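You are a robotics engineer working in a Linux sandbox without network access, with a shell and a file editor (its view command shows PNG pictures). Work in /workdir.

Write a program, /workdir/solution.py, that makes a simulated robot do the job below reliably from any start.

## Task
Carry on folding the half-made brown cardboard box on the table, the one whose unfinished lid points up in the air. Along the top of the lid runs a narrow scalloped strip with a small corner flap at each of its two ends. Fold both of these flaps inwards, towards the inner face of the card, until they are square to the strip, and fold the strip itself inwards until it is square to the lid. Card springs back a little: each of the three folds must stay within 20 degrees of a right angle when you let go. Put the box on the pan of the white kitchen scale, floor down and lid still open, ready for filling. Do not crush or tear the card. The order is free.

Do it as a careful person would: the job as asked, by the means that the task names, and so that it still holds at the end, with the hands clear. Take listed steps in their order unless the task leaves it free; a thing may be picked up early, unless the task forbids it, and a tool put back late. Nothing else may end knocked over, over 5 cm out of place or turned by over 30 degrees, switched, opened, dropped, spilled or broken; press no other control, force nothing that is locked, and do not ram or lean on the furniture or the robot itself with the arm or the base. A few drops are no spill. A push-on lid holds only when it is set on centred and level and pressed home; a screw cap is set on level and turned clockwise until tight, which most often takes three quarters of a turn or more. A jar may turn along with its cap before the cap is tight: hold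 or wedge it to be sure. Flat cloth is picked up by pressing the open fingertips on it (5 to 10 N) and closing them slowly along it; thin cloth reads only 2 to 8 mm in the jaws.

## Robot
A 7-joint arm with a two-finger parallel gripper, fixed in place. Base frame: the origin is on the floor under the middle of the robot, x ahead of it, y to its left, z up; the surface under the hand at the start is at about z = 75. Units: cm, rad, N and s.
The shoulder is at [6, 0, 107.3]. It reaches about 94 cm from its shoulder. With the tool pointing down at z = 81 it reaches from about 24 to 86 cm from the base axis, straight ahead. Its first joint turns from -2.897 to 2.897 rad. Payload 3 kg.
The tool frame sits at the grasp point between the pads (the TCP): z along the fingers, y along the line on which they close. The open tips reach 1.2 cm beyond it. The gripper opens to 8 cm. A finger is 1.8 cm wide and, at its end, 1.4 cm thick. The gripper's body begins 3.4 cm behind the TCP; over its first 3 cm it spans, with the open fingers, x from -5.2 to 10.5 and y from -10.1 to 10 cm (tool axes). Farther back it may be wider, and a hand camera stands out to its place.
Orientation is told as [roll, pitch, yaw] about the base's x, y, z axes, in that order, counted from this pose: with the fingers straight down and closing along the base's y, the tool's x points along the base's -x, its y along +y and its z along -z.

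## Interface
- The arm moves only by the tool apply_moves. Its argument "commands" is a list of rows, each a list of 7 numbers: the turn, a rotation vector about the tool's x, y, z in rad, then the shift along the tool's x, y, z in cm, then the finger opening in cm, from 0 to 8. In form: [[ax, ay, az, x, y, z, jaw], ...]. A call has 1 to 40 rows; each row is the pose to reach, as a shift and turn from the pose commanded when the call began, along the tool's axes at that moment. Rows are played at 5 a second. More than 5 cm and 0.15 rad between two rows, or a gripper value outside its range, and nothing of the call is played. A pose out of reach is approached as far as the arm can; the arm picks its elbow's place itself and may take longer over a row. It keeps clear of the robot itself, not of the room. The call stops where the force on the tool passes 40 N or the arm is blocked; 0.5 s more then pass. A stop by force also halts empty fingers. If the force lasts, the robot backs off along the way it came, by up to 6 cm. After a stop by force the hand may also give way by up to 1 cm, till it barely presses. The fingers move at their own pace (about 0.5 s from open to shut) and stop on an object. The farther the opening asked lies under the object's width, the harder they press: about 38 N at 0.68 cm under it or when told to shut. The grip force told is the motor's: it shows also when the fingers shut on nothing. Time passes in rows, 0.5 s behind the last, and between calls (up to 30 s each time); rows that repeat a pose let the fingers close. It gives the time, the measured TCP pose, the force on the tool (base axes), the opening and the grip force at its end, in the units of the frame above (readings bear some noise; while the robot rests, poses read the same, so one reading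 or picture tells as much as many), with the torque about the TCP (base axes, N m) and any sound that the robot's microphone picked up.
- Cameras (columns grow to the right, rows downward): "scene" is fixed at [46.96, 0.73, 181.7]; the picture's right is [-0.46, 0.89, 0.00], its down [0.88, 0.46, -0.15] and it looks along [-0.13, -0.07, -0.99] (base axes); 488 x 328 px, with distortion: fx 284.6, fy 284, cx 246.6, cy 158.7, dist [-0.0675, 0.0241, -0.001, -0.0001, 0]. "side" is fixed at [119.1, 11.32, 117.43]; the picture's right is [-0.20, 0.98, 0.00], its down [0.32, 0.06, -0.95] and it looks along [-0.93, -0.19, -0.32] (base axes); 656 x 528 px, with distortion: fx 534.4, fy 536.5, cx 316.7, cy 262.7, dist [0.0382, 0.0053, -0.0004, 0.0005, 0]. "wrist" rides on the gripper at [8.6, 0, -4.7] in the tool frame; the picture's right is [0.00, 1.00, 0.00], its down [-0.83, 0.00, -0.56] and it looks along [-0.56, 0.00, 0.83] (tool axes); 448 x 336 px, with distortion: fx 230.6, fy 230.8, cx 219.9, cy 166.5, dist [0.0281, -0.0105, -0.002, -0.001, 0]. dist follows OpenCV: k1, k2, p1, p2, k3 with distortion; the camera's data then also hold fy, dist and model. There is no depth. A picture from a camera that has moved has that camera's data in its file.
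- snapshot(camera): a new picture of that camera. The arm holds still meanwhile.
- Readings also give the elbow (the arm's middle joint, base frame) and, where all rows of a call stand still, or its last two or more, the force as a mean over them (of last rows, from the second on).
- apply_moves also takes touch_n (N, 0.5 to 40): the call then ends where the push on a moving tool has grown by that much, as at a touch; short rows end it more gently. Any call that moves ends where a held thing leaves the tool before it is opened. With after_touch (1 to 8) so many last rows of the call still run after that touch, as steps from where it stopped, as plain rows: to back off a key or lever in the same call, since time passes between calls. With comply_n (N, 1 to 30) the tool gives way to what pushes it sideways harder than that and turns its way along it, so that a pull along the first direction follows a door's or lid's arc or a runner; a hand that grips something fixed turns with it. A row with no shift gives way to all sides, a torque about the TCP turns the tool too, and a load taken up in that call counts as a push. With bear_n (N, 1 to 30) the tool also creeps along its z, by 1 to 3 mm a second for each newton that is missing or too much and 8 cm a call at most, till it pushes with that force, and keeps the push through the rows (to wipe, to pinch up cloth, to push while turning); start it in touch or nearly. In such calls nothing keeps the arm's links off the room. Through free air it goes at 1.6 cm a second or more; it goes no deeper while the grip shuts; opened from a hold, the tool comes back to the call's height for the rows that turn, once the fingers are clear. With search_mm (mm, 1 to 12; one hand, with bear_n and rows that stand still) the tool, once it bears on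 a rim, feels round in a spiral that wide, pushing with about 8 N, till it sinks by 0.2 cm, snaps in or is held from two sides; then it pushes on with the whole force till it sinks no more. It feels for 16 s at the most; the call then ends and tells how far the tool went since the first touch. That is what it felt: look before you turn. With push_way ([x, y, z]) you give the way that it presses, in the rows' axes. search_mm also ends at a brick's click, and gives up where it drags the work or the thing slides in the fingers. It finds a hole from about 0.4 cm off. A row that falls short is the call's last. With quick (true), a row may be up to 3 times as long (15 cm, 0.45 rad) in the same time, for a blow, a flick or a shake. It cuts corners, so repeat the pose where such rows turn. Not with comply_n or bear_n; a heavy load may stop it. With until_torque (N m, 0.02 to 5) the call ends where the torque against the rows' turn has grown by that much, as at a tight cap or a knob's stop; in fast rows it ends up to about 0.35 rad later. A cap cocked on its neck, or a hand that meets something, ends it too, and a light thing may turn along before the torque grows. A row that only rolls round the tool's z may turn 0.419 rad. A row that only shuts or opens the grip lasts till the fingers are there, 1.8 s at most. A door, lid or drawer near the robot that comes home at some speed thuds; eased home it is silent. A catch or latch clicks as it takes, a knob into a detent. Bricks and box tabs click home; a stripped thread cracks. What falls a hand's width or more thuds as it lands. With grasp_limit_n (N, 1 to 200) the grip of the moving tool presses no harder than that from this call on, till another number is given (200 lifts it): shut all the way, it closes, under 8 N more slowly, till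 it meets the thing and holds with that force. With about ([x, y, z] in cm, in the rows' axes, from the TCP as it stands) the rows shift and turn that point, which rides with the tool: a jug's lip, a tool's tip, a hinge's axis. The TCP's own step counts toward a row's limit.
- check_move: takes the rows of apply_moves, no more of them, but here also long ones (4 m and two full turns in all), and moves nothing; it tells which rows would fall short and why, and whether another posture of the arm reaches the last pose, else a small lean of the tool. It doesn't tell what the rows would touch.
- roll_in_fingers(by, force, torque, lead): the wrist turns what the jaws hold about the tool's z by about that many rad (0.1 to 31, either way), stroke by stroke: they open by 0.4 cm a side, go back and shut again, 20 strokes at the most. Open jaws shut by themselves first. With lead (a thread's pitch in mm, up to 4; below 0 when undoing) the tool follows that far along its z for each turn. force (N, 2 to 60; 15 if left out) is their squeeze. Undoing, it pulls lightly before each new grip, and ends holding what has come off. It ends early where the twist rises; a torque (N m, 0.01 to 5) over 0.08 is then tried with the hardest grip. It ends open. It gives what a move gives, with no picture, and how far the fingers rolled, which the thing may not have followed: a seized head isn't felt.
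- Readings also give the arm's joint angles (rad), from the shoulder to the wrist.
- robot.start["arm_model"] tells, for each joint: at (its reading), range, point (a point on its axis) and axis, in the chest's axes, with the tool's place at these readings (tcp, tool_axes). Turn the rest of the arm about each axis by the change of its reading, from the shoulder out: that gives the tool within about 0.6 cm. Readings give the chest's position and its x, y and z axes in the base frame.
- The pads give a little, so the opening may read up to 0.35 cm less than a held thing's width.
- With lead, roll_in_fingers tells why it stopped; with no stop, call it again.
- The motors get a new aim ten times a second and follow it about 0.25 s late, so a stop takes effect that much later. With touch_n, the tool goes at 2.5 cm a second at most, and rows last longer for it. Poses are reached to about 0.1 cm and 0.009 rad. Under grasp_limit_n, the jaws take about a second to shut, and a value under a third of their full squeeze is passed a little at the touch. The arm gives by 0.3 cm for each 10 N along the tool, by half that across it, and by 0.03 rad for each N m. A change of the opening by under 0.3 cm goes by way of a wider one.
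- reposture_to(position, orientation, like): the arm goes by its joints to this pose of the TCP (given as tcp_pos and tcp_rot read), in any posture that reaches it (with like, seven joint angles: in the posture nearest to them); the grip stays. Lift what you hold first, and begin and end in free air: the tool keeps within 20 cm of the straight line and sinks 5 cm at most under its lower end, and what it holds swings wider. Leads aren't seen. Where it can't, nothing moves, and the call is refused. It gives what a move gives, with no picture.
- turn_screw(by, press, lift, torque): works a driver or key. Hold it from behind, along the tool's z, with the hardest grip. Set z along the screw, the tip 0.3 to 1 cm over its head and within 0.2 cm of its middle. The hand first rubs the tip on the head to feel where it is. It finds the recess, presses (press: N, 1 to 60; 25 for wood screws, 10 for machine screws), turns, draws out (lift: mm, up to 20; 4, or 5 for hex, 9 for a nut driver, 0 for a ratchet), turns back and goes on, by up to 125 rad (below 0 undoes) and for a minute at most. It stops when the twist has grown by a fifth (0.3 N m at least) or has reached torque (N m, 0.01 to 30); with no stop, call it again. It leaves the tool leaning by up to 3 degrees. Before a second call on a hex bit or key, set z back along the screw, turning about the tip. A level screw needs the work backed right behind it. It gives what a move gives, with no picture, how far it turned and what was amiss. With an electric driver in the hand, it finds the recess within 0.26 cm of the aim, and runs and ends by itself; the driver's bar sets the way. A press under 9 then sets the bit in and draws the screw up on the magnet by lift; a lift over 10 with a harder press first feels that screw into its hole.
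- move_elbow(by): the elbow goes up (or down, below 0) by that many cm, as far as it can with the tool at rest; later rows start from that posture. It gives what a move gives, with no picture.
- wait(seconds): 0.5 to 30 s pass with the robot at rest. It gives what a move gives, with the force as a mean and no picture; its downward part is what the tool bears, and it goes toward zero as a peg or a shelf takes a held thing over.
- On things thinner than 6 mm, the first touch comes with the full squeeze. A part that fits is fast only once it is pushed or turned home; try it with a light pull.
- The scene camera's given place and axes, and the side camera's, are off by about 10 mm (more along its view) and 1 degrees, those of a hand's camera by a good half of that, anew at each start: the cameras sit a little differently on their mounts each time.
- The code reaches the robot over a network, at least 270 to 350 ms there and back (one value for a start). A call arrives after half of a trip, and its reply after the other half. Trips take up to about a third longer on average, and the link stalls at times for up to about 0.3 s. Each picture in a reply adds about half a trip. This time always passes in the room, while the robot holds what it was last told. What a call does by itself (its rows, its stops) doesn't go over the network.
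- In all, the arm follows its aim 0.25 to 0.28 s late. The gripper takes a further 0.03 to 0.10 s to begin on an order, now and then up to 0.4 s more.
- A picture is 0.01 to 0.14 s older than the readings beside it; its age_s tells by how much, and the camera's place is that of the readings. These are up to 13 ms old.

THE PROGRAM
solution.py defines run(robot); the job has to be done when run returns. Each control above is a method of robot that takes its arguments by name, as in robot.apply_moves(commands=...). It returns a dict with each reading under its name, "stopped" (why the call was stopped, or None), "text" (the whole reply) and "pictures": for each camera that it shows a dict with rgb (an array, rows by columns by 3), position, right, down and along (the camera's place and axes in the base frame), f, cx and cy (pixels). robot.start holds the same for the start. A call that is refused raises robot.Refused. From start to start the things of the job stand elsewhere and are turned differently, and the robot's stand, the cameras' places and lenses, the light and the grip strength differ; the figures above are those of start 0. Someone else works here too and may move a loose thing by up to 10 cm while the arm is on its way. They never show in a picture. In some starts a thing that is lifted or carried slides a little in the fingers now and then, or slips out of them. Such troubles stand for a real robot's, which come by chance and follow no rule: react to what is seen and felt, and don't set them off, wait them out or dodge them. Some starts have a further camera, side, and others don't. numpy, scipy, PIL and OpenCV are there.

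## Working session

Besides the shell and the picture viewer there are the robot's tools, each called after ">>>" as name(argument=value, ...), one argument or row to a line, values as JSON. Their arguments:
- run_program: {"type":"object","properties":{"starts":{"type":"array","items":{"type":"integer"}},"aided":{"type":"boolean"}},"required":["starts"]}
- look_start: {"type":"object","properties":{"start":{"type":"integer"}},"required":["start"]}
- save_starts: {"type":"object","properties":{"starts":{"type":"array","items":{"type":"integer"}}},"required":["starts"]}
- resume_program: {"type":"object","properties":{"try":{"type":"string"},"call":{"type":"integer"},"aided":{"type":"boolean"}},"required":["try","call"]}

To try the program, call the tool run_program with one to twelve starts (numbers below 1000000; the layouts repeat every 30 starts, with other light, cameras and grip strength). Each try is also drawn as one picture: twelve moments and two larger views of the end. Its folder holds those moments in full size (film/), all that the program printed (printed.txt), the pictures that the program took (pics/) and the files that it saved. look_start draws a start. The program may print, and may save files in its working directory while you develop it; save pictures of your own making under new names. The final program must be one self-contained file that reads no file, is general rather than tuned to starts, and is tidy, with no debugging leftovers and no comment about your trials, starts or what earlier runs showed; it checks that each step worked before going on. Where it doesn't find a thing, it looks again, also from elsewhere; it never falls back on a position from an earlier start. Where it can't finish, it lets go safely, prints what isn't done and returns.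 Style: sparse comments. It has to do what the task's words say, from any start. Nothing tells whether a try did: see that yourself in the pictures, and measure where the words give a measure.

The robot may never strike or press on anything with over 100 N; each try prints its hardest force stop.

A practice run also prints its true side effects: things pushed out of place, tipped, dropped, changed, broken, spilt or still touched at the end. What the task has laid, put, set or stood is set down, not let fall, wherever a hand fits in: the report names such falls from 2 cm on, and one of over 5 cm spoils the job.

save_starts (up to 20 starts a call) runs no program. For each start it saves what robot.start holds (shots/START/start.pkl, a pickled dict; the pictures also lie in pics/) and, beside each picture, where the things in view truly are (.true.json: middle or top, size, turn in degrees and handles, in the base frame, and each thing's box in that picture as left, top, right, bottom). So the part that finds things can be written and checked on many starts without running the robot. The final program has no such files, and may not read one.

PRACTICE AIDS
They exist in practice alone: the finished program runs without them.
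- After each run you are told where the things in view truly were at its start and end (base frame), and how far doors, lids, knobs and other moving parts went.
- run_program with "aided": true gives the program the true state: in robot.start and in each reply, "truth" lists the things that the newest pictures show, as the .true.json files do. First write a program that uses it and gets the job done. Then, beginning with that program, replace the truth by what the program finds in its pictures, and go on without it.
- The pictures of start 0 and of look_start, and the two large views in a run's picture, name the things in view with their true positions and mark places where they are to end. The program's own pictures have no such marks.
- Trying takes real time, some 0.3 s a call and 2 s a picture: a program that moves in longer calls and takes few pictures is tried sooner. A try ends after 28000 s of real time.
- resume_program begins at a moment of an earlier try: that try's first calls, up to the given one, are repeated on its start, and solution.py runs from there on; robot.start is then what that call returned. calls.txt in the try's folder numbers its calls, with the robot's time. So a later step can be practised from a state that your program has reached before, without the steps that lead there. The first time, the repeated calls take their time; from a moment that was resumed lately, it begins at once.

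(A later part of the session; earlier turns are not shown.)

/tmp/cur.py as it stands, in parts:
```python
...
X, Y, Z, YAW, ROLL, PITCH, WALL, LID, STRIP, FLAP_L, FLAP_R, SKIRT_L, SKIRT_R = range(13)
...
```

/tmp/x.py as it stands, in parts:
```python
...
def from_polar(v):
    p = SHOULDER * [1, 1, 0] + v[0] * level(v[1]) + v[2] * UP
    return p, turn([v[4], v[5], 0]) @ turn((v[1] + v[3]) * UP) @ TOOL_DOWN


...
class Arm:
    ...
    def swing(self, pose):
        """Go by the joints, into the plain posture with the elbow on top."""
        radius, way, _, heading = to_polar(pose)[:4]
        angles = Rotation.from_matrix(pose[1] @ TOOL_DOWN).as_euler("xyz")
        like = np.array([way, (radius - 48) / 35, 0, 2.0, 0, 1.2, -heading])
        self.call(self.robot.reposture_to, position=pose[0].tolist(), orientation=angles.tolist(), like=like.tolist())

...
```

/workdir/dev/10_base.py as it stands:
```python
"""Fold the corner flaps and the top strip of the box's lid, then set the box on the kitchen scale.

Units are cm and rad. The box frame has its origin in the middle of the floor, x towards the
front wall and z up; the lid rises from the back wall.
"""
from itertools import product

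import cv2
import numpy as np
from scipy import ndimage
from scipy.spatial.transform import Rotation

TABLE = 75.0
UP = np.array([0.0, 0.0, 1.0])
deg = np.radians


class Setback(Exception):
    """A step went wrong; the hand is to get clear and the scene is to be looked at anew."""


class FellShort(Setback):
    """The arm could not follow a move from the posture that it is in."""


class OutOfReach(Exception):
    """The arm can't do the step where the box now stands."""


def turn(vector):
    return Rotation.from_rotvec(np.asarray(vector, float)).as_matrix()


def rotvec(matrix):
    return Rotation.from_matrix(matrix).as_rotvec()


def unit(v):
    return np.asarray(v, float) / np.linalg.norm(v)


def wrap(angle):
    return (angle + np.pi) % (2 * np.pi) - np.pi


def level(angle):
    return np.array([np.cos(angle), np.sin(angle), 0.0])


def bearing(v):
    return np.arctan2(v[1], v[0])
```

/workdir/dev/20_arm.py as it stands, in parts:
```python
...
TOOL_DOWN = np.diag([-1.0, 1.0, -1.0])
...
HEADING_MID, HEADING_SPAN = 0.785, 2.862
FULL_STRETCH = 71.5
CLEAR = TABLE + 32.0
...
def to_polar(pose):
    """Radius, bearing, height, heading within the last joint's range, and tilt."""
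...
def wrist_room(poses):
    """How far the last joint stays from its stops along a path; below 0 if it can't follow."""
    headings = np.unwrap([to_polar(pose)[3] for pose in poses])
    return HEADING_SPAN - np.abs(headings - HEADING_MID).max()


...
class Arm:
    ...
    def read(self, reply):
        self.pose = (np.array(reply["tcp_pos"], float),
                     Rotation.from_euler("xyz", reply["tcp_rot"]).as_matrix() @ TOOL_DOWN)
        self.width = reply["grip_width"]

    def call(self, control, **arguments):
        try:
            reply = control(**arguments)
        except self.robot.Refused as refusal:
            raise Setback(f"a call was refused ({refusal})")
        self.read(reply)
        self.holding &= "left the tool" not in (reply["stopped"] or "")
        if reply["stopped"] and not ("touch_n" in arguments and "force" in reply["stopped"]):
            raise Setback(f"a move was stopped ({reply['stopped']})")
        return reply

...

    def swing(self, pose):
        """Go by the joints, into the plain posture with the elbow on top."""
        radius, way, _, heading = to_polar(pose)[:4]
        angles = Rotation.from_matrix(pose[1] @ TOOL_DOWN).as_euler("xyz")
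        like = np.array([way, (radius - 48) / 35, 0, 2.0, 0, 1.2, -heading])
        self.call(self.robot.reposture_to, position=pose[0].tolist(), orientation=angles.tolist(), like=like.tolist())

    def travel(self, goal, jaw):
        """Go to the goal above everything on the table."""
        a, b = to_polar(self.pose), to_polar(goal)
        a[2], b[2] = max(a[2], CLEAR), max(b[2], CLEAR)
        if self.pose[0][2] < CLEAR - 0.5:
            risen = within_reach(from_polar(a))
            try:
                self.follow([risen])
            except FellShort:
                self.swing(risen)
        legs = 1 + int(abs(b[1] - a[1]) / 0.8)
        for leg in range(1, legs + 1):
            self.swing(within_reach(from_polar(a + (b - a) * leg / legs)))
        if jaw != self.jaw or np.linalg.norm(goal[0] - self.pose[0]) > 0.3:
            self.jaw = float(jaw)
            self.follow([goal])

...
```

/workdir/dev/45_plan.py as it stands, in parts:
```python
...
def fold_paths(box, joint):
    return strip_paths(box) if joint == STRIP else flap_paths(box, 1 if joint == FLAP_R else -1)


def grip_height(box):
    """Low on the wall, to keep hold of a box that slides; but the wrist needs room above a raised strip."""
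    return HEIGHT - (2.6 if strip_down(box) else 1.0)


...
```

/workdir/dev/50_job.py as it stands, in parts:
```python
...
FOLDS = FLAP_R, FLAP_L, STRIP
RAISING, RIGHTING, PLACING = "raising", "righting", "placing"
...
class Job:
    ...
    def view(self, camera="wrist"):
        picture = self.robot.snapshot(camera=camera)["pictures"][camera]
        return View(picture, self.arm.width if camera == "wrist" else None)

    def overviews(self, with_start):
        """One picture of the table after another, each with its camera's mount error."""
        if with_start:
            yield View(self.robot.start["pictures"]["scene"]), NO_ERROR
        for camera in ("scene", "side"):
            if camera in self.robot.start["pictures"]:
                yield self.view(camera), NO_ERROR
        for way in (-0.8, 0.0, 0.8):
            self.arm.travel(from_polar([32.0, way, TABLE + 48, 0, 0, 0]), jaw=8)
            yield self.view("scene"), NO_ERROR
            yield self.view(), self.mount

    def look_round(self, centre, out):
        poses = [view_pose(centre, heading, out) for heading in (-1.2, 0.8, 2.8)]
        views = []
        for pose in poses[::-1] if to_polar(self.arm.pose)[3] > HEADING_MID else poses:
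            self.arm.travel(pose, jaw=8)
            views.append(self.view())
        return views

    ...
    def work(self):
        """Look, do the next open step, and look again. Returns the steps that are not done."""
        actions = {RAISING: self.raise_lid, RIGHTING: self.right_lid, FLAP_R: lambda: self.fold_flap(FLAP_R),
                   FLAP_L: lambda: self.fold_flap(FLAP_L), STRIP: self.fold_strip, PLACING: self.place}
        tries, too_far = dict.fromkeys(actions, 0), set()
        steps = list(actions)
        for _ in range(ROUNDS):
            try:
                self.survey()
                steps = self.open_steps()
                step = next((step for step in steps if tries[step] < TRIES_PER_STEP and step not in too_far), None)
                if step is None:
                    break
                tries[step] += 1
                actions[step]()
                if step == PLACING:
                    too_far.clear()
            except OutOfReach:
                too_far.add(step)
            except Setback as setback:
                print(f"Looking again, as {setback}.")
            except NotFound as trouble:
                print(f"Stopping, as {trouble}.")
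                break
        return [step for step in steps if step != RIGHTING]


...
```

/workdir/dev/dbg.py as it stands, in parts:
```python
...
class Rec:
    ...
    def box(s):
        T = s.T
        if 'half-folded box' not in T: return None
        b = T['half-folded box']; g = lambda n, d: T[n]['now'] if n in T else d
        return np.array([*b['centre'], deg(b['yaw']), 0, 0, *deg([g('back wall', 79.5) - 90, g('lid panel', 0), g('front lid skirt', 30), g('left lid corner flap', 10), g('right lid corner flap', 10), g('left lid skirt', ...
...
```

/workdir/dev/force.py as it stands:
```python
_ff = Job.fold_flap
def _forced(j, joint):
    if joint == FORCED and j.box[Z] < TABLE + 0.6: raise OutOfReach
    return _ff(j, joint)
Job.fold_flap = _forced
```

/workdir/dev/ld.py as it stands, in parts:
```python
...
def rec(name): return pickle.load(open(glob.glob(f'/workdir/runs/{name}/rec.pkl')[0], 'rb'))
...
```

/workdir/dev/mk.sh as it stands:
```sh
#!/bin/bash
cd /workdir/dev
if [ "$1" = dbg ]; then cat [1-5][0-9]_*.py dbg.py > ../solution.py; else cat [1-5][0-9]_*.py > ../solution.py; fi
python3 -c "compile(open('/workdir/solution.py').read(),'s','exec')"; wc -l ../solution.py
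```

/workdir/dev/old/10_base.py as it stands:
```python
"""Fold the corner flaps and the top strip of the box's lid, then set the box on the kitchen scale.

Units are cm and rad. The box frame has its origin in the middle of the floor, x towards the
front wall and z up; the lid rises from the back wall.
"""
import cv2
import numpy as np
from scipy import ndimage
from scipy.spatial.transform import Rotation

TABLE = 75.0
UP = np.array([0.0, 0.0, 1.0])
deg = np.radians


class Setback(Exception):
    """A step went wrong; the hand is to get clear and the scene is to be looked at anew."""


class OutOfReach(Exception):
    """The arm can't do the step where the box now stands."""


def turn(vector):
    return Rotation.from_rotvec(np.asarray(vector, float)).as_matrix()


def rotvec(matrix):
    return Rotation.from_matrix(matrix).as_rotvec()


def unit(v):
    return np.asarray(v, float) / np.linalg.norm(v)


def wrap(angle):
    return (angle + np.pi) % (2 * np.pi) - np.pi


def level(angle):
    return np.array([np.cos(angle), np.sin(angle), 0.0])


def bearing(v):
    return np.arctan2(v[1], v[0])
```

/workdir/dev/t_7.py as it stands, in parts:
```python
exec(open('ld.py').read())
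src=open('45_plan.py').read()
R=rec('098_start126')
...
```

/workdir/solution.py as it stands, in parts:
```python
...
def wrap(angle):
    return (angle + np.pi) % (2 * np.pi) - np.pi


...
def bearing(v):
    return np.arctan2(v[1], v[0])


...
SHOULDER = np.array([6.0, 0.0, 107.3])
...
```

>>> resume_program(
  try="102_start10",
  call=2,
)

```text
start 10: the program ran to its end; ended at 58 s after 23 calls; force stops 0; side effects: none; picture: runs/103_start10/film.png
truly, at the start (base frame, cm): right lid corner flap middle [20.7, 23.2, 95.9], turned to 10.0 degrees (shut 90.0, open 0.0); left lid corner flap middle [38.8, 13.1, 95.9], turned to 10.0 degrees (shut 90.0, open 0.0); front lid skirt middle [29.6, 17.8, 96.0], turned to 30.0 degrees (shut 90.0, open 0.0); half-folded box middle [33.9, 25.5, 75.0], turned 61.0 degrees; kitchen scale pan top [29.9, 51.1, 76.8], turned -45.0 degrees; lid left locking tongue middle [38.7, 12.3, 92.2], turned to -0.0 degrees (shut 11.0, open 0.0); lid panel middle [29.8, 18.2, 88.0], turned to -0.0 degrees (shut 90.0, open 0.0); left lid skirt middle [39.0, 13.2, 87.5], turned to -0.0 degrees (shut 90.0, open 0.0); lid right locking tongue middle [20.1, 22.7, 92.2], turned to -0.0 degrees (shut 11.0, open 0.0); right lid skirt middle [20.6, 23.4, 87.5], turned to -0.0 degrees (shut 90.0, open 0.0); front left locking tongue middle [42.1, 25.0, 79.6], turned to 25.0 degrees (shut 25.0, open 0.0); front left corner flap middle [42.2, 24.4, 78.5], turned to 90.0 degrees (shut 90.0, open 0.0); back left corner flap middle [38.7, 18.3, 78.8], turned to 93.0 degrees (shut 90.0, open 0.0); left wall middle [40.9, 21.6, 78.3], turned to 90.0 degrees (shut 90.0, open 0.0); front wall middle [36.8, 30.8, 78.5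], turned to 90.0 degrees (shut 90.0, open 0.0); back wall middle [30.7, 19.7, 78.5], turned to 79.5 degrees (shut 90.0, open 0.0)
truly, at the end (base frame, cm): right lid corner flap middle [20.7, 23.2, 95.9], turned to 10.0 degrees (shut 90.0, open 0.0); left lid corner flap middle [38.8, 13.1, 95.9], turned to 10.0 degrees (shut 90.0, open 0.0); front lid skirt middle [29.6, 17.8, 96.0], turned to 30.0 degrees (shut 90.0, open 0.0); half-folded box middle [33.9, 25.5, 75.0], turned 61.0 degrees; kitchen scale pan top [29.9, 51.1, 76.8], turned -45.0 degrees; lid right locking tongue middle [20.1, 22.7, 92.2], turned to -0.0 degrees (shut 11.0, open 0.0); lid panel middle [29.8, 18.2, 88.0], turned to -0.0 degrees (shut 90.0, open 0.0); right lid skirt middle [20.6, 23.4, 87.5], turned to -0.0 degrees (shut 90.0, open 0.0); lid left locking tongue middle [38.7, 12.3, 92.2], turned to -0.0 degrees (shut 11.0, open 0.0); left lid skirt middle [39.0, 13.2, 87.5], turned to -0.0 degrees (shut 90.0, open 0.0); back right locking tongue middle [25.2, 26.3, 79.4], turned to -0.0 degrees (shut 25.0, open 0.0); back right corner flap middle [25.2, 25.8, 78.8], turned to 93.0 degrees (shut 90.0, open 0.0); back wall middle [30.7, 19.7, 78.5], turned to 79.5 degrees (shut 90.0, open 0.0); right wall middle [26.9, 29.4, 78.3], turned to 90.0 degrees (shut 90.0, open 0.0); front right corner flap middle [28.5, 32.0, 78.5], turned to 90.0 degrees (shut 90.0, open 0.0); front wall middle [36.8, 30.8, 78.5], turned to 90.0 degrees (shut 90.0, open 0.0)
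truly, parts that move: right lid corner flap turns from 90 (shut) to 0 (open) degrees: 10 at the start, 10 to 10 on the way, 10 at the end; left lid corner flap turns from 90 (shut) to 0 (open) degrees: 10 at the start, 10 to 10 on the way, 10 at the end; front lid skirt turns from 90 (shut) to 0 (open) degrees: 30 at the start, 30 to 30 on the way, 30 at the end; lid left locking tongue turns from 11 (shut) to 0 (open) degrees: -0 at the start, -0 to -0 on the way, -0 at the end; lid panel turns from 90 (shut) to 0 (open) degrees: -0 at the start, -0 to -0 on the way, -0 at the end; left lid skirt turns from 90 (shut) to 0 (open) degrees: -0 at the start, -0 to -0 on the way, -0 at the end; lid right locking tongue turns from 11 (shut) to 0 (open) degrees: -0 at the start, -0 to -0 on the way, -0 at the end; right lid skirt turns from 90 (shut) to 0 (open) degrees: -0 at the start, -0 to -0 on the way, -0 at the end
[0.232, -0.916, 0.522, 2.663, 0.419, 1.346, 0.958]
29.3 0.57 0.93 ok [1.192, -0.986, -0.497, 2.7, -0.415, 1.386, -0.517]
29.8 0.56 0.93 ok [-0.105, -0.986, 0.531, 2.688, 0.44, 1.389, -1.367]
28.8 0.57 0.93 ok [1.257, -1.038, -0.539, 2.707, -0.463, 1.421, -0.464]
28 0.57 0.93 a call was refused (it found no way there; nothing moved)
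27 0.57 0.93 a call was refused (it found no way there; nothing moved)
26 0.57 0.93 a call was refused (it found no way there; nothing moved)
31 0.57 0.93 ok [1.203, -0.92, -0.513, 2.667, -0.415, 1.351, -0.529]
29.3 0.57 0 a call was refused (it found no way there; nothing moved)
29.3 0.57 1.8 ok [0.977, -0.911, -0.333, 2.714, -0.269, 1.325, -1.534]
26 0.57 0 a call was refused (it found no way there; nothing moved)
26 0 3 ok [0.726, -1.178, -0.539, 2.758, -0.496, 1.511, -2.466]
```

```bash
cd /workdir/dev; cat > expR.py <<'E'

def run(robot):
    arm = Arm(robot)
    for way, z in ((.57, 110.3), (-.3, 107)):
        out = []
        for h in (-1.9, -1.3, -.7, 0, .5, .93, 1.5, 2.1):
            least = None
            for r in (38, 35, 33, 31.5, 30, 28, 26):
                try: arm.swing(from_polar([r, way, z, h, 0, 0])); least = r
                except Setback as e: break
            out.append((h, least))
        print(way, z, out)
E
cat /tmp/x.py expR.py > ../solution.py
```

```text
(no output)
```

>>> resume_program(
  try="102_start10",
  call=2,
)

```text
start 10: the program ran to its end; ended at 149 s after 107 calls; force stops 0; side effects: none; picture: runs/104_start10/film.png
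truly, at the start (base frame, cm): right lid corner flap middle [20.7, 23.2, 95.9], turned to 10.0 degrees (shut 90.0, open 0.0); left lid corner flap middle [38.8, 13.1, 95.9], turned to 10.0 degrees (shut 90.0, open 0.0); front lid skirt middle [29.6, 17.8, 96.0], turned to 30.0 degrees (shut 90.0, open 0.0); half-folded box middle [33.9, 25.5, 75.0], turned 61.0 degrees; kitchen scale pan top [29.9, 51.1, 76.8], turned -45.0 degrees; lid left locking tongue middle [38.7, 12.3, 92.2], turned to -0.0 degrees (shut 11.0, open 0.0); lid panel middle [29.8, 18.2, 88.0], turned to -0.0 degrees (shut 90.0, open 0.0); left lid skirt middle [39.0, 13.2, 87.5], turned to -0.0 degrees (shut 90.0, open 0.0); lid right locking tongue middle [20.1, 22.7, 92.2], turned to -0.0 degrees (shut 11.0, open 0.0); right lid skirt middle [20.6, 23.4, 87.5], turned to -0.0 degrees (shut 90.0, open 0.0); front left locking tongue middle [42.1, 25.0, 79.6], turned to 25.0 degrees (shut 25.0, open 0.0); front left corner flap middle [42.2, 24.4, 78.5], turned to 90.0 degrees (shut 90.0, open 0.0); back left corner flap middle [38.7, 18.3, 78.8], turned to 93.0 degrees (shut 90.0, open 0.0); left wall middle [40.9, 21.6, 78.3], turned to 90.0 degrees (shut 90.0, open 0.0); front wall middle [36.8, 30.8, 78.5], turned to 90.0 degrees (shut 90.0, open 0.0); back wall middle [30.7, 19.7, 78.5], turned to 79.5 degrees (shut 90.0, open 0.0)
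truly, at the end (base frame, cm): right lid corner flap middle [20.7, 23.2, 95.9], turned to 10.0 degrees (shut 90.0, open 0.0); left lid corner flap middle [38.8, 13.1, 95.9], turned to 10.0 degrees (shut 90.0, open 0.0); front lid skirt middle [29.6, 17.8, 96.0], turned to 30.0 degrees (shut 90.0, open 0.0); half-folded box middle [33.9, 25.5, 75.0], turned 61.0 degrees; kitchen scale pan top [29.9, 51.1, 76.8], turned -45.0 degrees; lid left locking tongue middle [38.7, 12.3, 92.2], turned to -0.0 degrees (shut 11.0, open 0.0); left lid skirt middle [39.0, 13.2, 87.5], turned to -0.0 degrees (shut 90.0, open 0.0); lid panel middle [29.8, 18.2, 88.0], turned to -0.0 degrees (shut 90.0, open 0.0); lid right locking tongue middle [20.1, 22.7, 92.2], turned to -0.0 degrees (shut 11.0, open 0.0); right lid skirt middle [20.6, 23.4, 87.5], turned to -0.0 degrees (shut 90.0, open 0.0); back left corner flap middle [38.7, 18.3, 78.8], turned to 93.0 degrees (shut 90.0, open 0.0); back wall middle [30.7, 19.7, 78.5], turned to 79.5 degrees (shut 90.0, open 0.0); left wall middle [40.9, 21.6, 78.3], turned to 90.0 degrees (shut 90.0, open 0.0); back right corner flap middle [25.2, 25.8, 78.8], turned to 93.0 degrees (shut 90.0, open 0.0); front left locking tongue middle [42.1, 25.0, 79.6], turned to 25.0 degrees (shut 25.0, open 0.0); back right locking tongue middle [25.2, 26.3, 79.4], turned to -0.0 degrees (shut 25.0, open 0.0)
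truly, parts that move: right lid corner flap turns from 90 (shut) to 0 (open) degrees: 10 at the start, 10 to 10 on the way, 10 at the end; left lid corner flap turns from 90 (shut) to 0 (open) degrees: 10 at the start, 10 to 10 on the way, 10 at the end; front lid skirt turns from 90 (shut) to 0 (open) degrees: 30 at the start, 30 to 30 on the way, 30 at the end; lid left locking tongue turns from 11 (shut) to 0 (open) degrees: -0 at the start, -0 to -0 on the way, -0 at the end; lid panel turns from 90 (shut) to 0 (open) degrees: -0 at the start, -0 to -0 on the way, -0 at the end; left lid skirt turns from 90 (shut) to 0 (open) degrees: -0 at the start, -0 to -0 on the way, -0 at the end; lid right locking tongue turns from 11 (shut) to 0 (open) degrees: -0 at the start, -0 to -0 on the way, -0 at the end; right lid skirt turns from 90 (shut) to 0 (open) degrees: -0 at the start, -0 to -0 on the way, -0 at the end
0.57 110.3 [(-1.9, 30), (-1.3, 30), (-0.7, 28), (0, 30), (0.5, 28), (0.93, 30), (1.5, 30), (2.1, 26)]
-0.3 107 [(-1.9, 26), (-1.3, 26), (-0.7, 28), (0, 26), (0.5, 26), (0.93, 26), (1.5, 26), (2.1, 26)]
```

```bash
cd /workdir/dev; python3 - <<'E'
s=open('20_arm.py').read()
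s=s.replace('''raise Setback(f"a call was refused ({refusal})")''','''raise FellShort(f"a call was refused ({refusal})")''')
old=s[s.index("    def swing(self, pose):"):s.index("    def travel(")]
new='''    def swing(self, pose):
        """Go by the joints, into the plain posture with the elbow on top; failing that, nearer to mid reach."""
        for ease in (0, 4, 8):
            polar = to_polar(pose)
            polar[0] += ease * np.sign(MID_REACH - polar[0])
            p, R = from_polar(polar)
            angles = Rotation.from_matrix(R @ TOOL_DOWN).as_euler("xyz")
            like = np.array([polar[1], (polar[0] - MID_REACH) / 35, 0, 2.0, 0, 1.2, -polar[3]])
            with suppress(FellShort):
                self.call(self.robot.reposture_to, position=p.tolist(), orientation=angles.tolist(), like=like.tolist())
                return
        raise FellShort("the arm found no way")

'''
s=s.replace(old,new).replace("FULL_STRETCH = 71.5","MID_REACH, FULL_STRETCH = 48.0, 71.5")
open('20_arm.py','w').write(s)
s=open('10_base.py').read()
s=s.replace("from itertools import product","from contextlib import suppress\nfrom itertools import product")
open('10_base.py','w').write(s)
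s=open('50_job.py').read()
old="""            self.arm.travel(pose, jaw=8)
            views.append(self.view())
"""
new="""            with suppress(FellShort):  # A picture from near the pose will do.
                self.arm.travel(pose, jaw=8)
            views.append(self.view())
"""
assert old in s; s=s.replace(old,new)
old="""            self.arm.travel(from_polar([32.0, way, TABLE + 48, 0, 0, 0]), jaw=8)
"""
new="""            with suppress(FellShort):
                self.arm.travel(from_polar([32.0, way, TABLE + 48, 0, 0, 0]), jaw=8)
"""
assert old in s; s=s.replace(old,new)
open('50_job.py','w').write(s)
E
awk 'length>120' [1-5][0-9]_*.py; sed -n 88,104p ../runs/102_start8/calls.txt; python3 - <<'E'
import os; os.chdir('/workdir/dev')
exec(open('ld.py').read())
R=rec('102_start8'); b=R['log'][-1]['est']; print(b[:4],np.degrees(b[6:11]))
q=fold_paths(b,FLAP_L)[0]; print(wrist_room(q),max(map(stretch,q)))
R=rec('102_start20'); b=[e['est'] for e in R['log'] if 'fold_flap' in e['tag']][-1]
q=fold_paths(b,FLAP_L)[0]; print(wrist_room(q),max(map(stretch,q)))
E
sed -n 92,104p ../runs/102_start20/calls.txt
```

```text
88 213.3 s reposture_to
89 213.6 s snapshot
90 217.4 s reposture_to
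91 217.7 s snapshot
92 221.3 s reposture_to
93 221.6 s snapshot
94 225.4 s reposture_to
95 225.7 s snapshot
96 229.8 s reposture_to
97 230.1 s snapshot
[14.82 66.8  76.66 -1.57] [-4.07 15.   80.52  8.17 87.28]
0.2662051338127922 47.172343995398016
0.6616986886048757 58.032009991022065
92 223.1 s apply_moves
93 223.4 s check_move
94 231.5 s apply_moves
95 231.8 s snapshot
96 234.6 s apply_moves
97 235.0 s snapshot
98 236.7 s apply_moves
99 244.6 s apply_moves
100 245.8 s apply_moves
101 247.2 s apply_moves
102 248.9 s apply_moves
103 252.8 s reposture_to
104 254.4 s apply_moves
```

```bash
cd /workdir/dev; python3 - <<'E'
s=open('45_plan.py').read()
s=s.replace("def grip_height(box):","def faces_away(box):\n    return abs(wrap(box[YAW] - bearing(box[:3] - SHOULDER))) < 1.2\n\n\ndef grip_height(box):")
open('45_plan.py','w').write(s)
s=open('50_job.py').read()
old="""                too_far.add(step)
"""
new="""                # The strip waits for the flaps, unless the wrist would press on it in the carry.
                too_far |= {step, STRIP} if step in FOLDS and not faces_away(self.box) else {step}
"""
assert old in s; s=s.replace(old,new)
s=s.replace("steps = list(actions)","steps = [*FOLDS, PLACING]")
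open('50_job.py','w').write(s)
E
./mk.sh dbg; echo "FORCED = FLAP_L" >> ../solution.py; cat force.py >> ../solution.py
```

```text
1293 ../solution.py
```

>>> run_program(
  starts=[8,10,26],
  aided=true,
)

```text
start 8: the program ran to its end; ended at 230 s after 100 calls; force stops 0; side effects: none; picture: runs/105_start8/film.png
truly, at the start (base frame, cm): right lid corner flap middle [47.5, 29.4, 95.9], turned to 10.0 degrees (shut 90.0, open 0.0); left lid corner flap middle [68.2, 29.5, 95.9], turned to 10.0 degrees (shut 90.0, open 0.0); front lid skirt middle [57.8, 29.1, 96.0], turned to 30.0 degrees (shut 90.0, open 0.0); half-folded box middle [57.8, 37.9, 75.0], turned 90.0 degrees; kitchen scale pan top [15.0, 66.8, 76.8], turned 0.0 degrees; kitchen scale tare button middle [20.5, 56.4, 76.9], slid to -0.0 (shut 0.0, open 0.2); kitchen scale middle [15.0, 65.0, 75.9], turned 0.0 degrees; lid right locking tongue middle [47.2, 28.7, 92.2], turned to -0.0 degrees (shut 11.0, open 0.0); right lid skirt middle [47.3, 29.6, 87.5], turned to -0.0 degrees (shut 90.0, open 0.0)
truly, at the end (base frame, cm): right lid corner flap middle [23.1, 68.3, 93.4], turned to 89.7 degrees (shut 90.0, open 0.0); left lid corner flap middle [4.5, 68.2, 95.2], turned to 10.7 degrees (shut 90.0, open 0.0); front lid skirt middle [14.9, 68.2, 95.6], turned to 81.3 degrees (shut 90.0, open 0.0); half-folded box middle [14.9, 66.6, 76.8], turned -90.0 degrees; kitchen scale pan top [15.0, 66.8, 76.8], turned 0.0 degrees; lid left locking tongue middle [4.2, 70.7, 94.0], turned to 0.0 degrees (shut 11.0, open 0.0); lid panel middle [14.9, 71.7, 89.8], turned to 17.3 degrees (shut 90.0, open 0.0); left lid skirt middle [4.3, 71.8, 89.3], turned to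 0.2 degrees (shut 90.0, open 0.0); lid right locking tongue middle [25.5, 70.7, 94.0], turned to 0.0 degrees (shut 11.0, open 0.0); right lid skirt middle [25.4, 71.8, 89.3], turned to 0.2 degrees (shut 90.0, open 0.0); front left locking tongue middle [7.4, 63.1, 81.4], turned to 25.0 degrees (shut 25.0, open 0.0); front left corner flap middle [7.0, 63.6, 80.3], turned to 90.0 degrees (shut 90.0, open 0.0); back left locking tongue middle [6.9, 70.1, 81.2], turned to 0.0 degrees (shut 25.0, open 0.0); left wall middle [6.9, 66.6, 80.1], turned to 90.0 degrees (shut 90.0, open 0.0); front wall middle [14.9, 60.6, 80.3], turned to 90.0 degrees (shut 90.0, open 0.0); back left corner flap middle [7.2, 70.2, 80.4], turned to 93.0 degrees (shut 90.0, open 0.0)
truly, parts that move: right lid corner flap turns from 90 (shut) to 0 (open) degrees: 10 at the start, 10 to 89.7 on the way, 89.7 at the end; left lid corner flap turns from 90 (shut) to 0 (open) degrees: 10 at the start, 10 to 10.7 on the way, 10.7 at the end; front lid skirt turns from 90 (shut) to 0 (open) degrees: 30 at the start, 30 to 90.1 on the way, 81.3 at the end; kitchen scale tare button slides from 0 (shut) to 2 (open) mm: -0 at the start, -0 to -0 on the way, -0 at the end; lid right locking tongue turns from 11 (shut) to 0 (open) degrees: -0 at the start, -0 to -0 on the way, 0 at the end; right lid skirt turns from 90 (shut) to 0 (open) degrees: -0 at the start, -0 to 0.2 on the way, 0.2 at the end; lid panel turns from 90 (shut) to 0 (open) degrees: -0 at the start, -0 to 24.6 on the way, 17.3 at the end; lid left locking tongue turns from 11 (shut) to 0 (open) degrees: -0 at the start, -0 to -0 on the way, 0 at the end
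S 6 -9 -2 31 10 10 err 0.1 1  m 0.85
S 21 -5 4 30 11 10 err 0.1 0  m 0.80
S 40 -5 2 29 10 89 err 0.1 1  m 0.86
S 46 -5 2 29 10 89 err 0.1 1  m 0.84
S 60 -11 16 83 7 89 err 0.2 3  m 0.81
  scale 67 0.0
  hover 79 True (13, [78.3, 81.1]) 0.04 40.1
  down 82 80.93 flip -1 None
S 91 -5 16 81 8 87 err 0.1 3  m 0.77
S 100 -5 16 81 9 86 err 0.1 4  m 0.77
Not done: folding the left corner flap square.

start 10: the program ran to its end; ended at 241 s after 110 calls; force stops 0; side effects: none; picture: runs/105_start10/film.png
truly, at the start (base frame, cm): right lid corner flap middle [20.7, 23.2, 95.9], turned to 10.0 degrees (shut 90.0, open 0.0); left lid corner flap middle [38.8, 13.1, 95.9], turned to 10.0 degrees (shut 90.0, open 0.0); front lid skirt middle [29.6, 17.8, 96.0], turned to 30.0 degrees (shut 90.0, open 0.0); half-folded box middle [33.9, 25.5, 75.0], turned 61.0 degrees; kitchen scale pan top [29.9, 51.1, 76.8], turned -45.0 degrees; lid left locking tongue middle [38.7, 12.3, 92.2], turned to -0.0 degrees (shut 11.0, open 0.0); lid panel middle [29.8, 18.2, 88.0], turned to -0.0 degrees (shut 90.0, open 0.0); left lid skirt middle [39.0, 13.2, 87.5], turned to -0.0 degrees (shut 90.0, open 0.0); lid right locking tongue middle [20.1, 22.7, 92.2], turned to -0.0 degrees (shut 11.0, open 0.0); right lid skirt middle [20.6, 23.4, 87.5], turned to -0.0 degrees (shut 90.0, open 0.0); front left locking tongue middle [42.1, 25.0, 79.6], turned to 25.0 degrees (shut 25.0, open 0.0); front left corner flap middle [42.2, 24.4, 78.5], turned to 90.0 degrees (shut 90.0, open 0.0); back left corner flap middle [38.7, 18.3, 78.8], turned to 93.0 degrees (shut 90.0, open 0.0); left wall middle [40.9, 21.6, 78.3], turned to 90.0 degrees (shut 90.0, open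 0.0); front wall middle [36.8, 30.8, 78.5], turned to 90.0 degrees (shut 90.0, open 0.0); back wall middle [30.7, 19.7, 78.5], turned to 79.5 degrees (shut 90.0, open 0.0)
truly, at the end (base frame, cm): right lid corner flap middle [25.7, 43.9, 93.4], turned to 89.7 degrees (shut 90.0, open 0.0); left lid corner flap middle [37.3, 55.5, 93.4], turned to 90.2 degrees (shut 90.0, open 0.0); front lid skirt middle [31.4, 49.8, 95.6], turned to 82.3 degrees (shut 90.0, open 0.0); half-folded box middle [29.9, 51.3, 76.8], turned 135.0 degrees; kitchen scale pan top [29.9, 51.1, 76.8], turned -45.0 degrees; lid right locking tongue middle [25.7, 40.5, 94.0], turned to 0.0 degrees (shut 11.0, open 0.0); lid panel middle [33.9, 47.4, 89.8], turned to 19.7 degrees (shut 90.0, open 0.0); lid left locking tongue middle [40.7, 55.6, 94.0], turned to 0.0 degrees (shut 11.0, open 0.0); right lid skirt middle [26.5, 39.9, 89.3], turned to 0.2 degrees (shut 90.0, open 0.0); left lid skirt middle [41.4, 54.8, 89.3], turned to 0.1 degrees (shut 90.0, open 0.0); front right locking tongue middle [22.2, 48.6, 81.4], turned to 25.0 degrees (shut 25.0, open 0.0); back right locking tongue middle [26.7, 43.2, 81.2], turned to -0.0 degrees (shut 25.0, open 0.0); front right corner flap middle [22.2, 48.0, 80.3], turned to 90.0 degrees (shut 90.0, open 0.0); right wall middle [24.3, 45.7, 80.1], turned to 90.0 degrees (shut 90.0, open 0.0); back right corner flap middle [27.2, 43.2, 80.5], turned to 93.0 degrees (shut 90.0, open 0.0); front wall middle [25.7, 55.6, 80.3], turned to 90.0 degrees (shut 90.0, open 0.0)
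truly, parts that move: right lid corner flap turns from 90 (shut) to 0 (open) degrees: 10 at the start, 10 to 90.4 on the way, 89.7 at the end; left lid corner flap turns from 90 (shut) to 0 (open) degrees: 10 at the start, 8.7 to 90.2 on the way, 90.2 at the end; front lid skirt turns from 90 (shut) to 0 (open) degrees: 30 at the start, 29.4 to 90.2 on the way, 82.3 at the end; lid left locking tongue turns from 11 (shut) to 0 (open) degrees: -0 at the start, -0 to -0 on the way, 0 at the end; lid panel turns from 90 (shut) to 0 (open) degrees: -0 at the start, -0 to 22.7 on the way, 19.7 at the end; left lid skirt turns from 90 (shut) to 0 (open) degrees: -0 at the start, -0 to 0.1 on the way, 0.1 at the end; lid right locking tongue turns from 11 (shut) to 0 (open) degrees: -0 at the start, -0 to -0 on the way, 0 at the end; right lid skirt turns from 90 (shut) to 0 (open) degrees: -0 at the start, -0 to 0.3 on the way, 0.2 at the end
S 8 -10 -1 29 10 10 err 0.0 1  m 0.83
S 23 -5 4 30 10 11 err 0.1 1  m 0.87
S 42 -6 2 29 10 90 err 0.1 1  m 0.87
S 48 -6 2 29 10 90 err 0.1 1  m 0.87
S 62 -11 14 83 8 90 err 0.1 2  m 0.85
  scale 68 0.1
  hover 79 True (13, [77.9, 80.7]) 0.03 43.7
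  down 82 81.37 flip -1 None
S 91 -5 15 82 9 89 err 0.2 2  m 0.84
S 110 -8 19 83 89 89 err 0.1 1  m 0.89
Done: the three folds are square and the box stands on the scale.

start 26: the program ran to its end; ended at 273 s after 124 calls; force stops 0; side effects: none; picture: runs/105_start26/film.png
truly, at the start (base frame, cm): right lid corner flap middle [61.3, 9.0, 95.9], turned to 10.0 degrees (shut 90.0, open 0.0); left lid corner flap middle [78.0, 21.3, 95.9], turned to 10.0 degrees (shut 90.0, open 0.0); front lid skirt middle [69.9, 14.8, 96.0], turned to 30.0 degrees (shut 90.0, open 0.0); half-folded box middle [64.6, 21.9, 75.0], turned 127.0 degrees; kitchen scale pan top [43.6, 57.7, 76.8], turned -45.0 degrees; kitchen scale tare button middle [40.1, 46.5, 76.9], slid to -0.0 (shut 0.0, open 0.2); front right locking tongue middle [56.6, 20.3, 79.6], turned to 25.0 degrees (shut 25.0, open 0.0); kitchen scale middle [42.3, 56.4, 75.9], turned -45.0 degrees; front right corner flap middle [56.5, 19.7, 78.5], turned to 90.0 degrees (shut 90.0, open 0.0); front wall middle [61.1, 26.7, 78.5], turned to 90.0 degrees (shut 90.0, open 0.0); lid right locking tongue middle [61.5, 8.2, 92.2], turned to -0.0 degrees (shut 11.0, open 0.0); right wall middle [58.2, 17.2, 78.3], turned to 90.0 degrees (shut 90.0, open 0.0); right lid skirt middle [61.1, 9.0, 87.5], turned to -0.0 degrees (shut 90.0, open 0.0)
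truly, at the end (base frame, cm): right lid corner flap middle [45.9, 67.0, 94.0], turned to 90.0 degrees (shut 90.0, open 0.0); left lid corner flap middle [34.2, 55.5, 94.0], turned to 90.0 degrees (shut 90.0, open 0.0); front lid skirt middle [39.9, 61.4, 96.2], turned to 83.7 degrees (shut 90.0, open 0.0); half-folded box middle [43.3, 58.0, 76.8], turned -46.0 degrees; kitchen scale pan top [43.6, 57.7, 76.8], turned -45.0 degrees; lid left locking tongue middle [30.8, 55.5, 94.2], turned to 0.0 degrees (shut 11.0, open 0.0); lid right locking tongue middle [46.0, 70.4, 94.2], turned to 0.0 degrees (shut 11.0, open 0.0); lid panel middle [38.3, 63.0, 89.9], turned to 12.3 degrees (shut 90.0, open 0.0); left lid skirt middle [30.8, 55.7, 89.4], turned to 0.0 degrees (shut 90.0, open 0.0); right lid skirt middle [45.8, 70.4, 89.4], turned to 0.0 degrees (shut 90.0, open 0.0); back left locking tongue middle [35.1, 54.9, 81.2], turned to 0.0 degrees (shut 25.0, open 0.0); front left locking tongue middle [40.4, 50.2, 81.4], turned to 25.0 degrees (shut 25.0, open 0.0); front right locking tongue middle [51.0, 60.7, 81.4], turned to 25.0 degrees (shut 25.0, open 0.0); back wall middle [38.6, 62.7, 80.3], turned to 79.4 degrees (shut 90.0, open 0.0); back left corner flap middle [35.0, 55.4, 80.6], turned to 93.0 degrees (shut 90.0, open 0.0); back right corner flap middle [46.0, 66.2, 80.6], turned to 93.0 degrees (shut 90.0, open 0.0)
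truly, parts that move: right lid corner flap turns from 90 (shut) to 0 (open) degrees: 10 at the start, 10 to 95.3 on the way, 90 at the end; left lid corner flap turns from 90 (shut) to 0 (open) degrees: 10 at the start, 10 to 90 on the way, 90 at the end; front lid skirt turns from 90 (shut) to 0 (open) degrees: 30 at the start, 29 to 91.3 on the way, 83.7 at the end; kitchen scale tare button slides from 0 (shut) to 2 (open) mm: -0 at the start, -0 to -0 on the way, -0 at the end; front right locking tongue turns from 25 (shut) to 0 (open) degrees: 25 at the start, 25 to 25 on the way, 25 at the end; front right corner flap turns from 90 (shut) to 0 (open) degrees: 90 at the start, 89.9 to 90 on the way, 89.9 at the end; front wall turns from 90 (shut) to 0 (open) degrees: 90 at the start, 89.8 to 90 on the way, 90 at the end; lid right locking tongue turns from 11 (shut) to 0 (open) degrees: -0 at the start, -0 to -0 on the way, 0 at the end
S 6 -10 0 30 10 10 err 0.1 0  m 0.84
S 21 -6 6 29 9 10 err 0.1 1  m 0.76
S 40 -5 3 29 10 90 err 0.1 0  m 0.82
S 46 -5 3 29 10 90 err 0.1 0  m 0.81
  scale 52 0.1
  hover 64 True (13, [78.0, 80.8]) 0.09 27.9
  down 67 82.87 flip -1 None
S 76 -14 -2 33 10 88 err 0.1 3  m 0.84
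S 91 -4 3 33 10 90 err 0.1 1  m 0.75
S 110 -4 3 32 90 89 err 0.1 1  m 0.79
S 124 -10 12 83 89 90 err 0.1 1  m 0.86
Done: the three folds are square and the box stands on the scale.
```

```bash
cd /workdir/dev; ./mk.sh; cp ../solution.py final_v3.py; awk 'length>120' ../solution.py; python3 -m pyflakes ../solution.py 2>&1 | head; grep -n "pickle\|open(\|truth\|FORCED" ../solution.py; diff final_v2.py final_v3.py | grep -c '^[<>]'
```

```text
1221 ../solution.py
python3.13: No module named pyflakes
85
```

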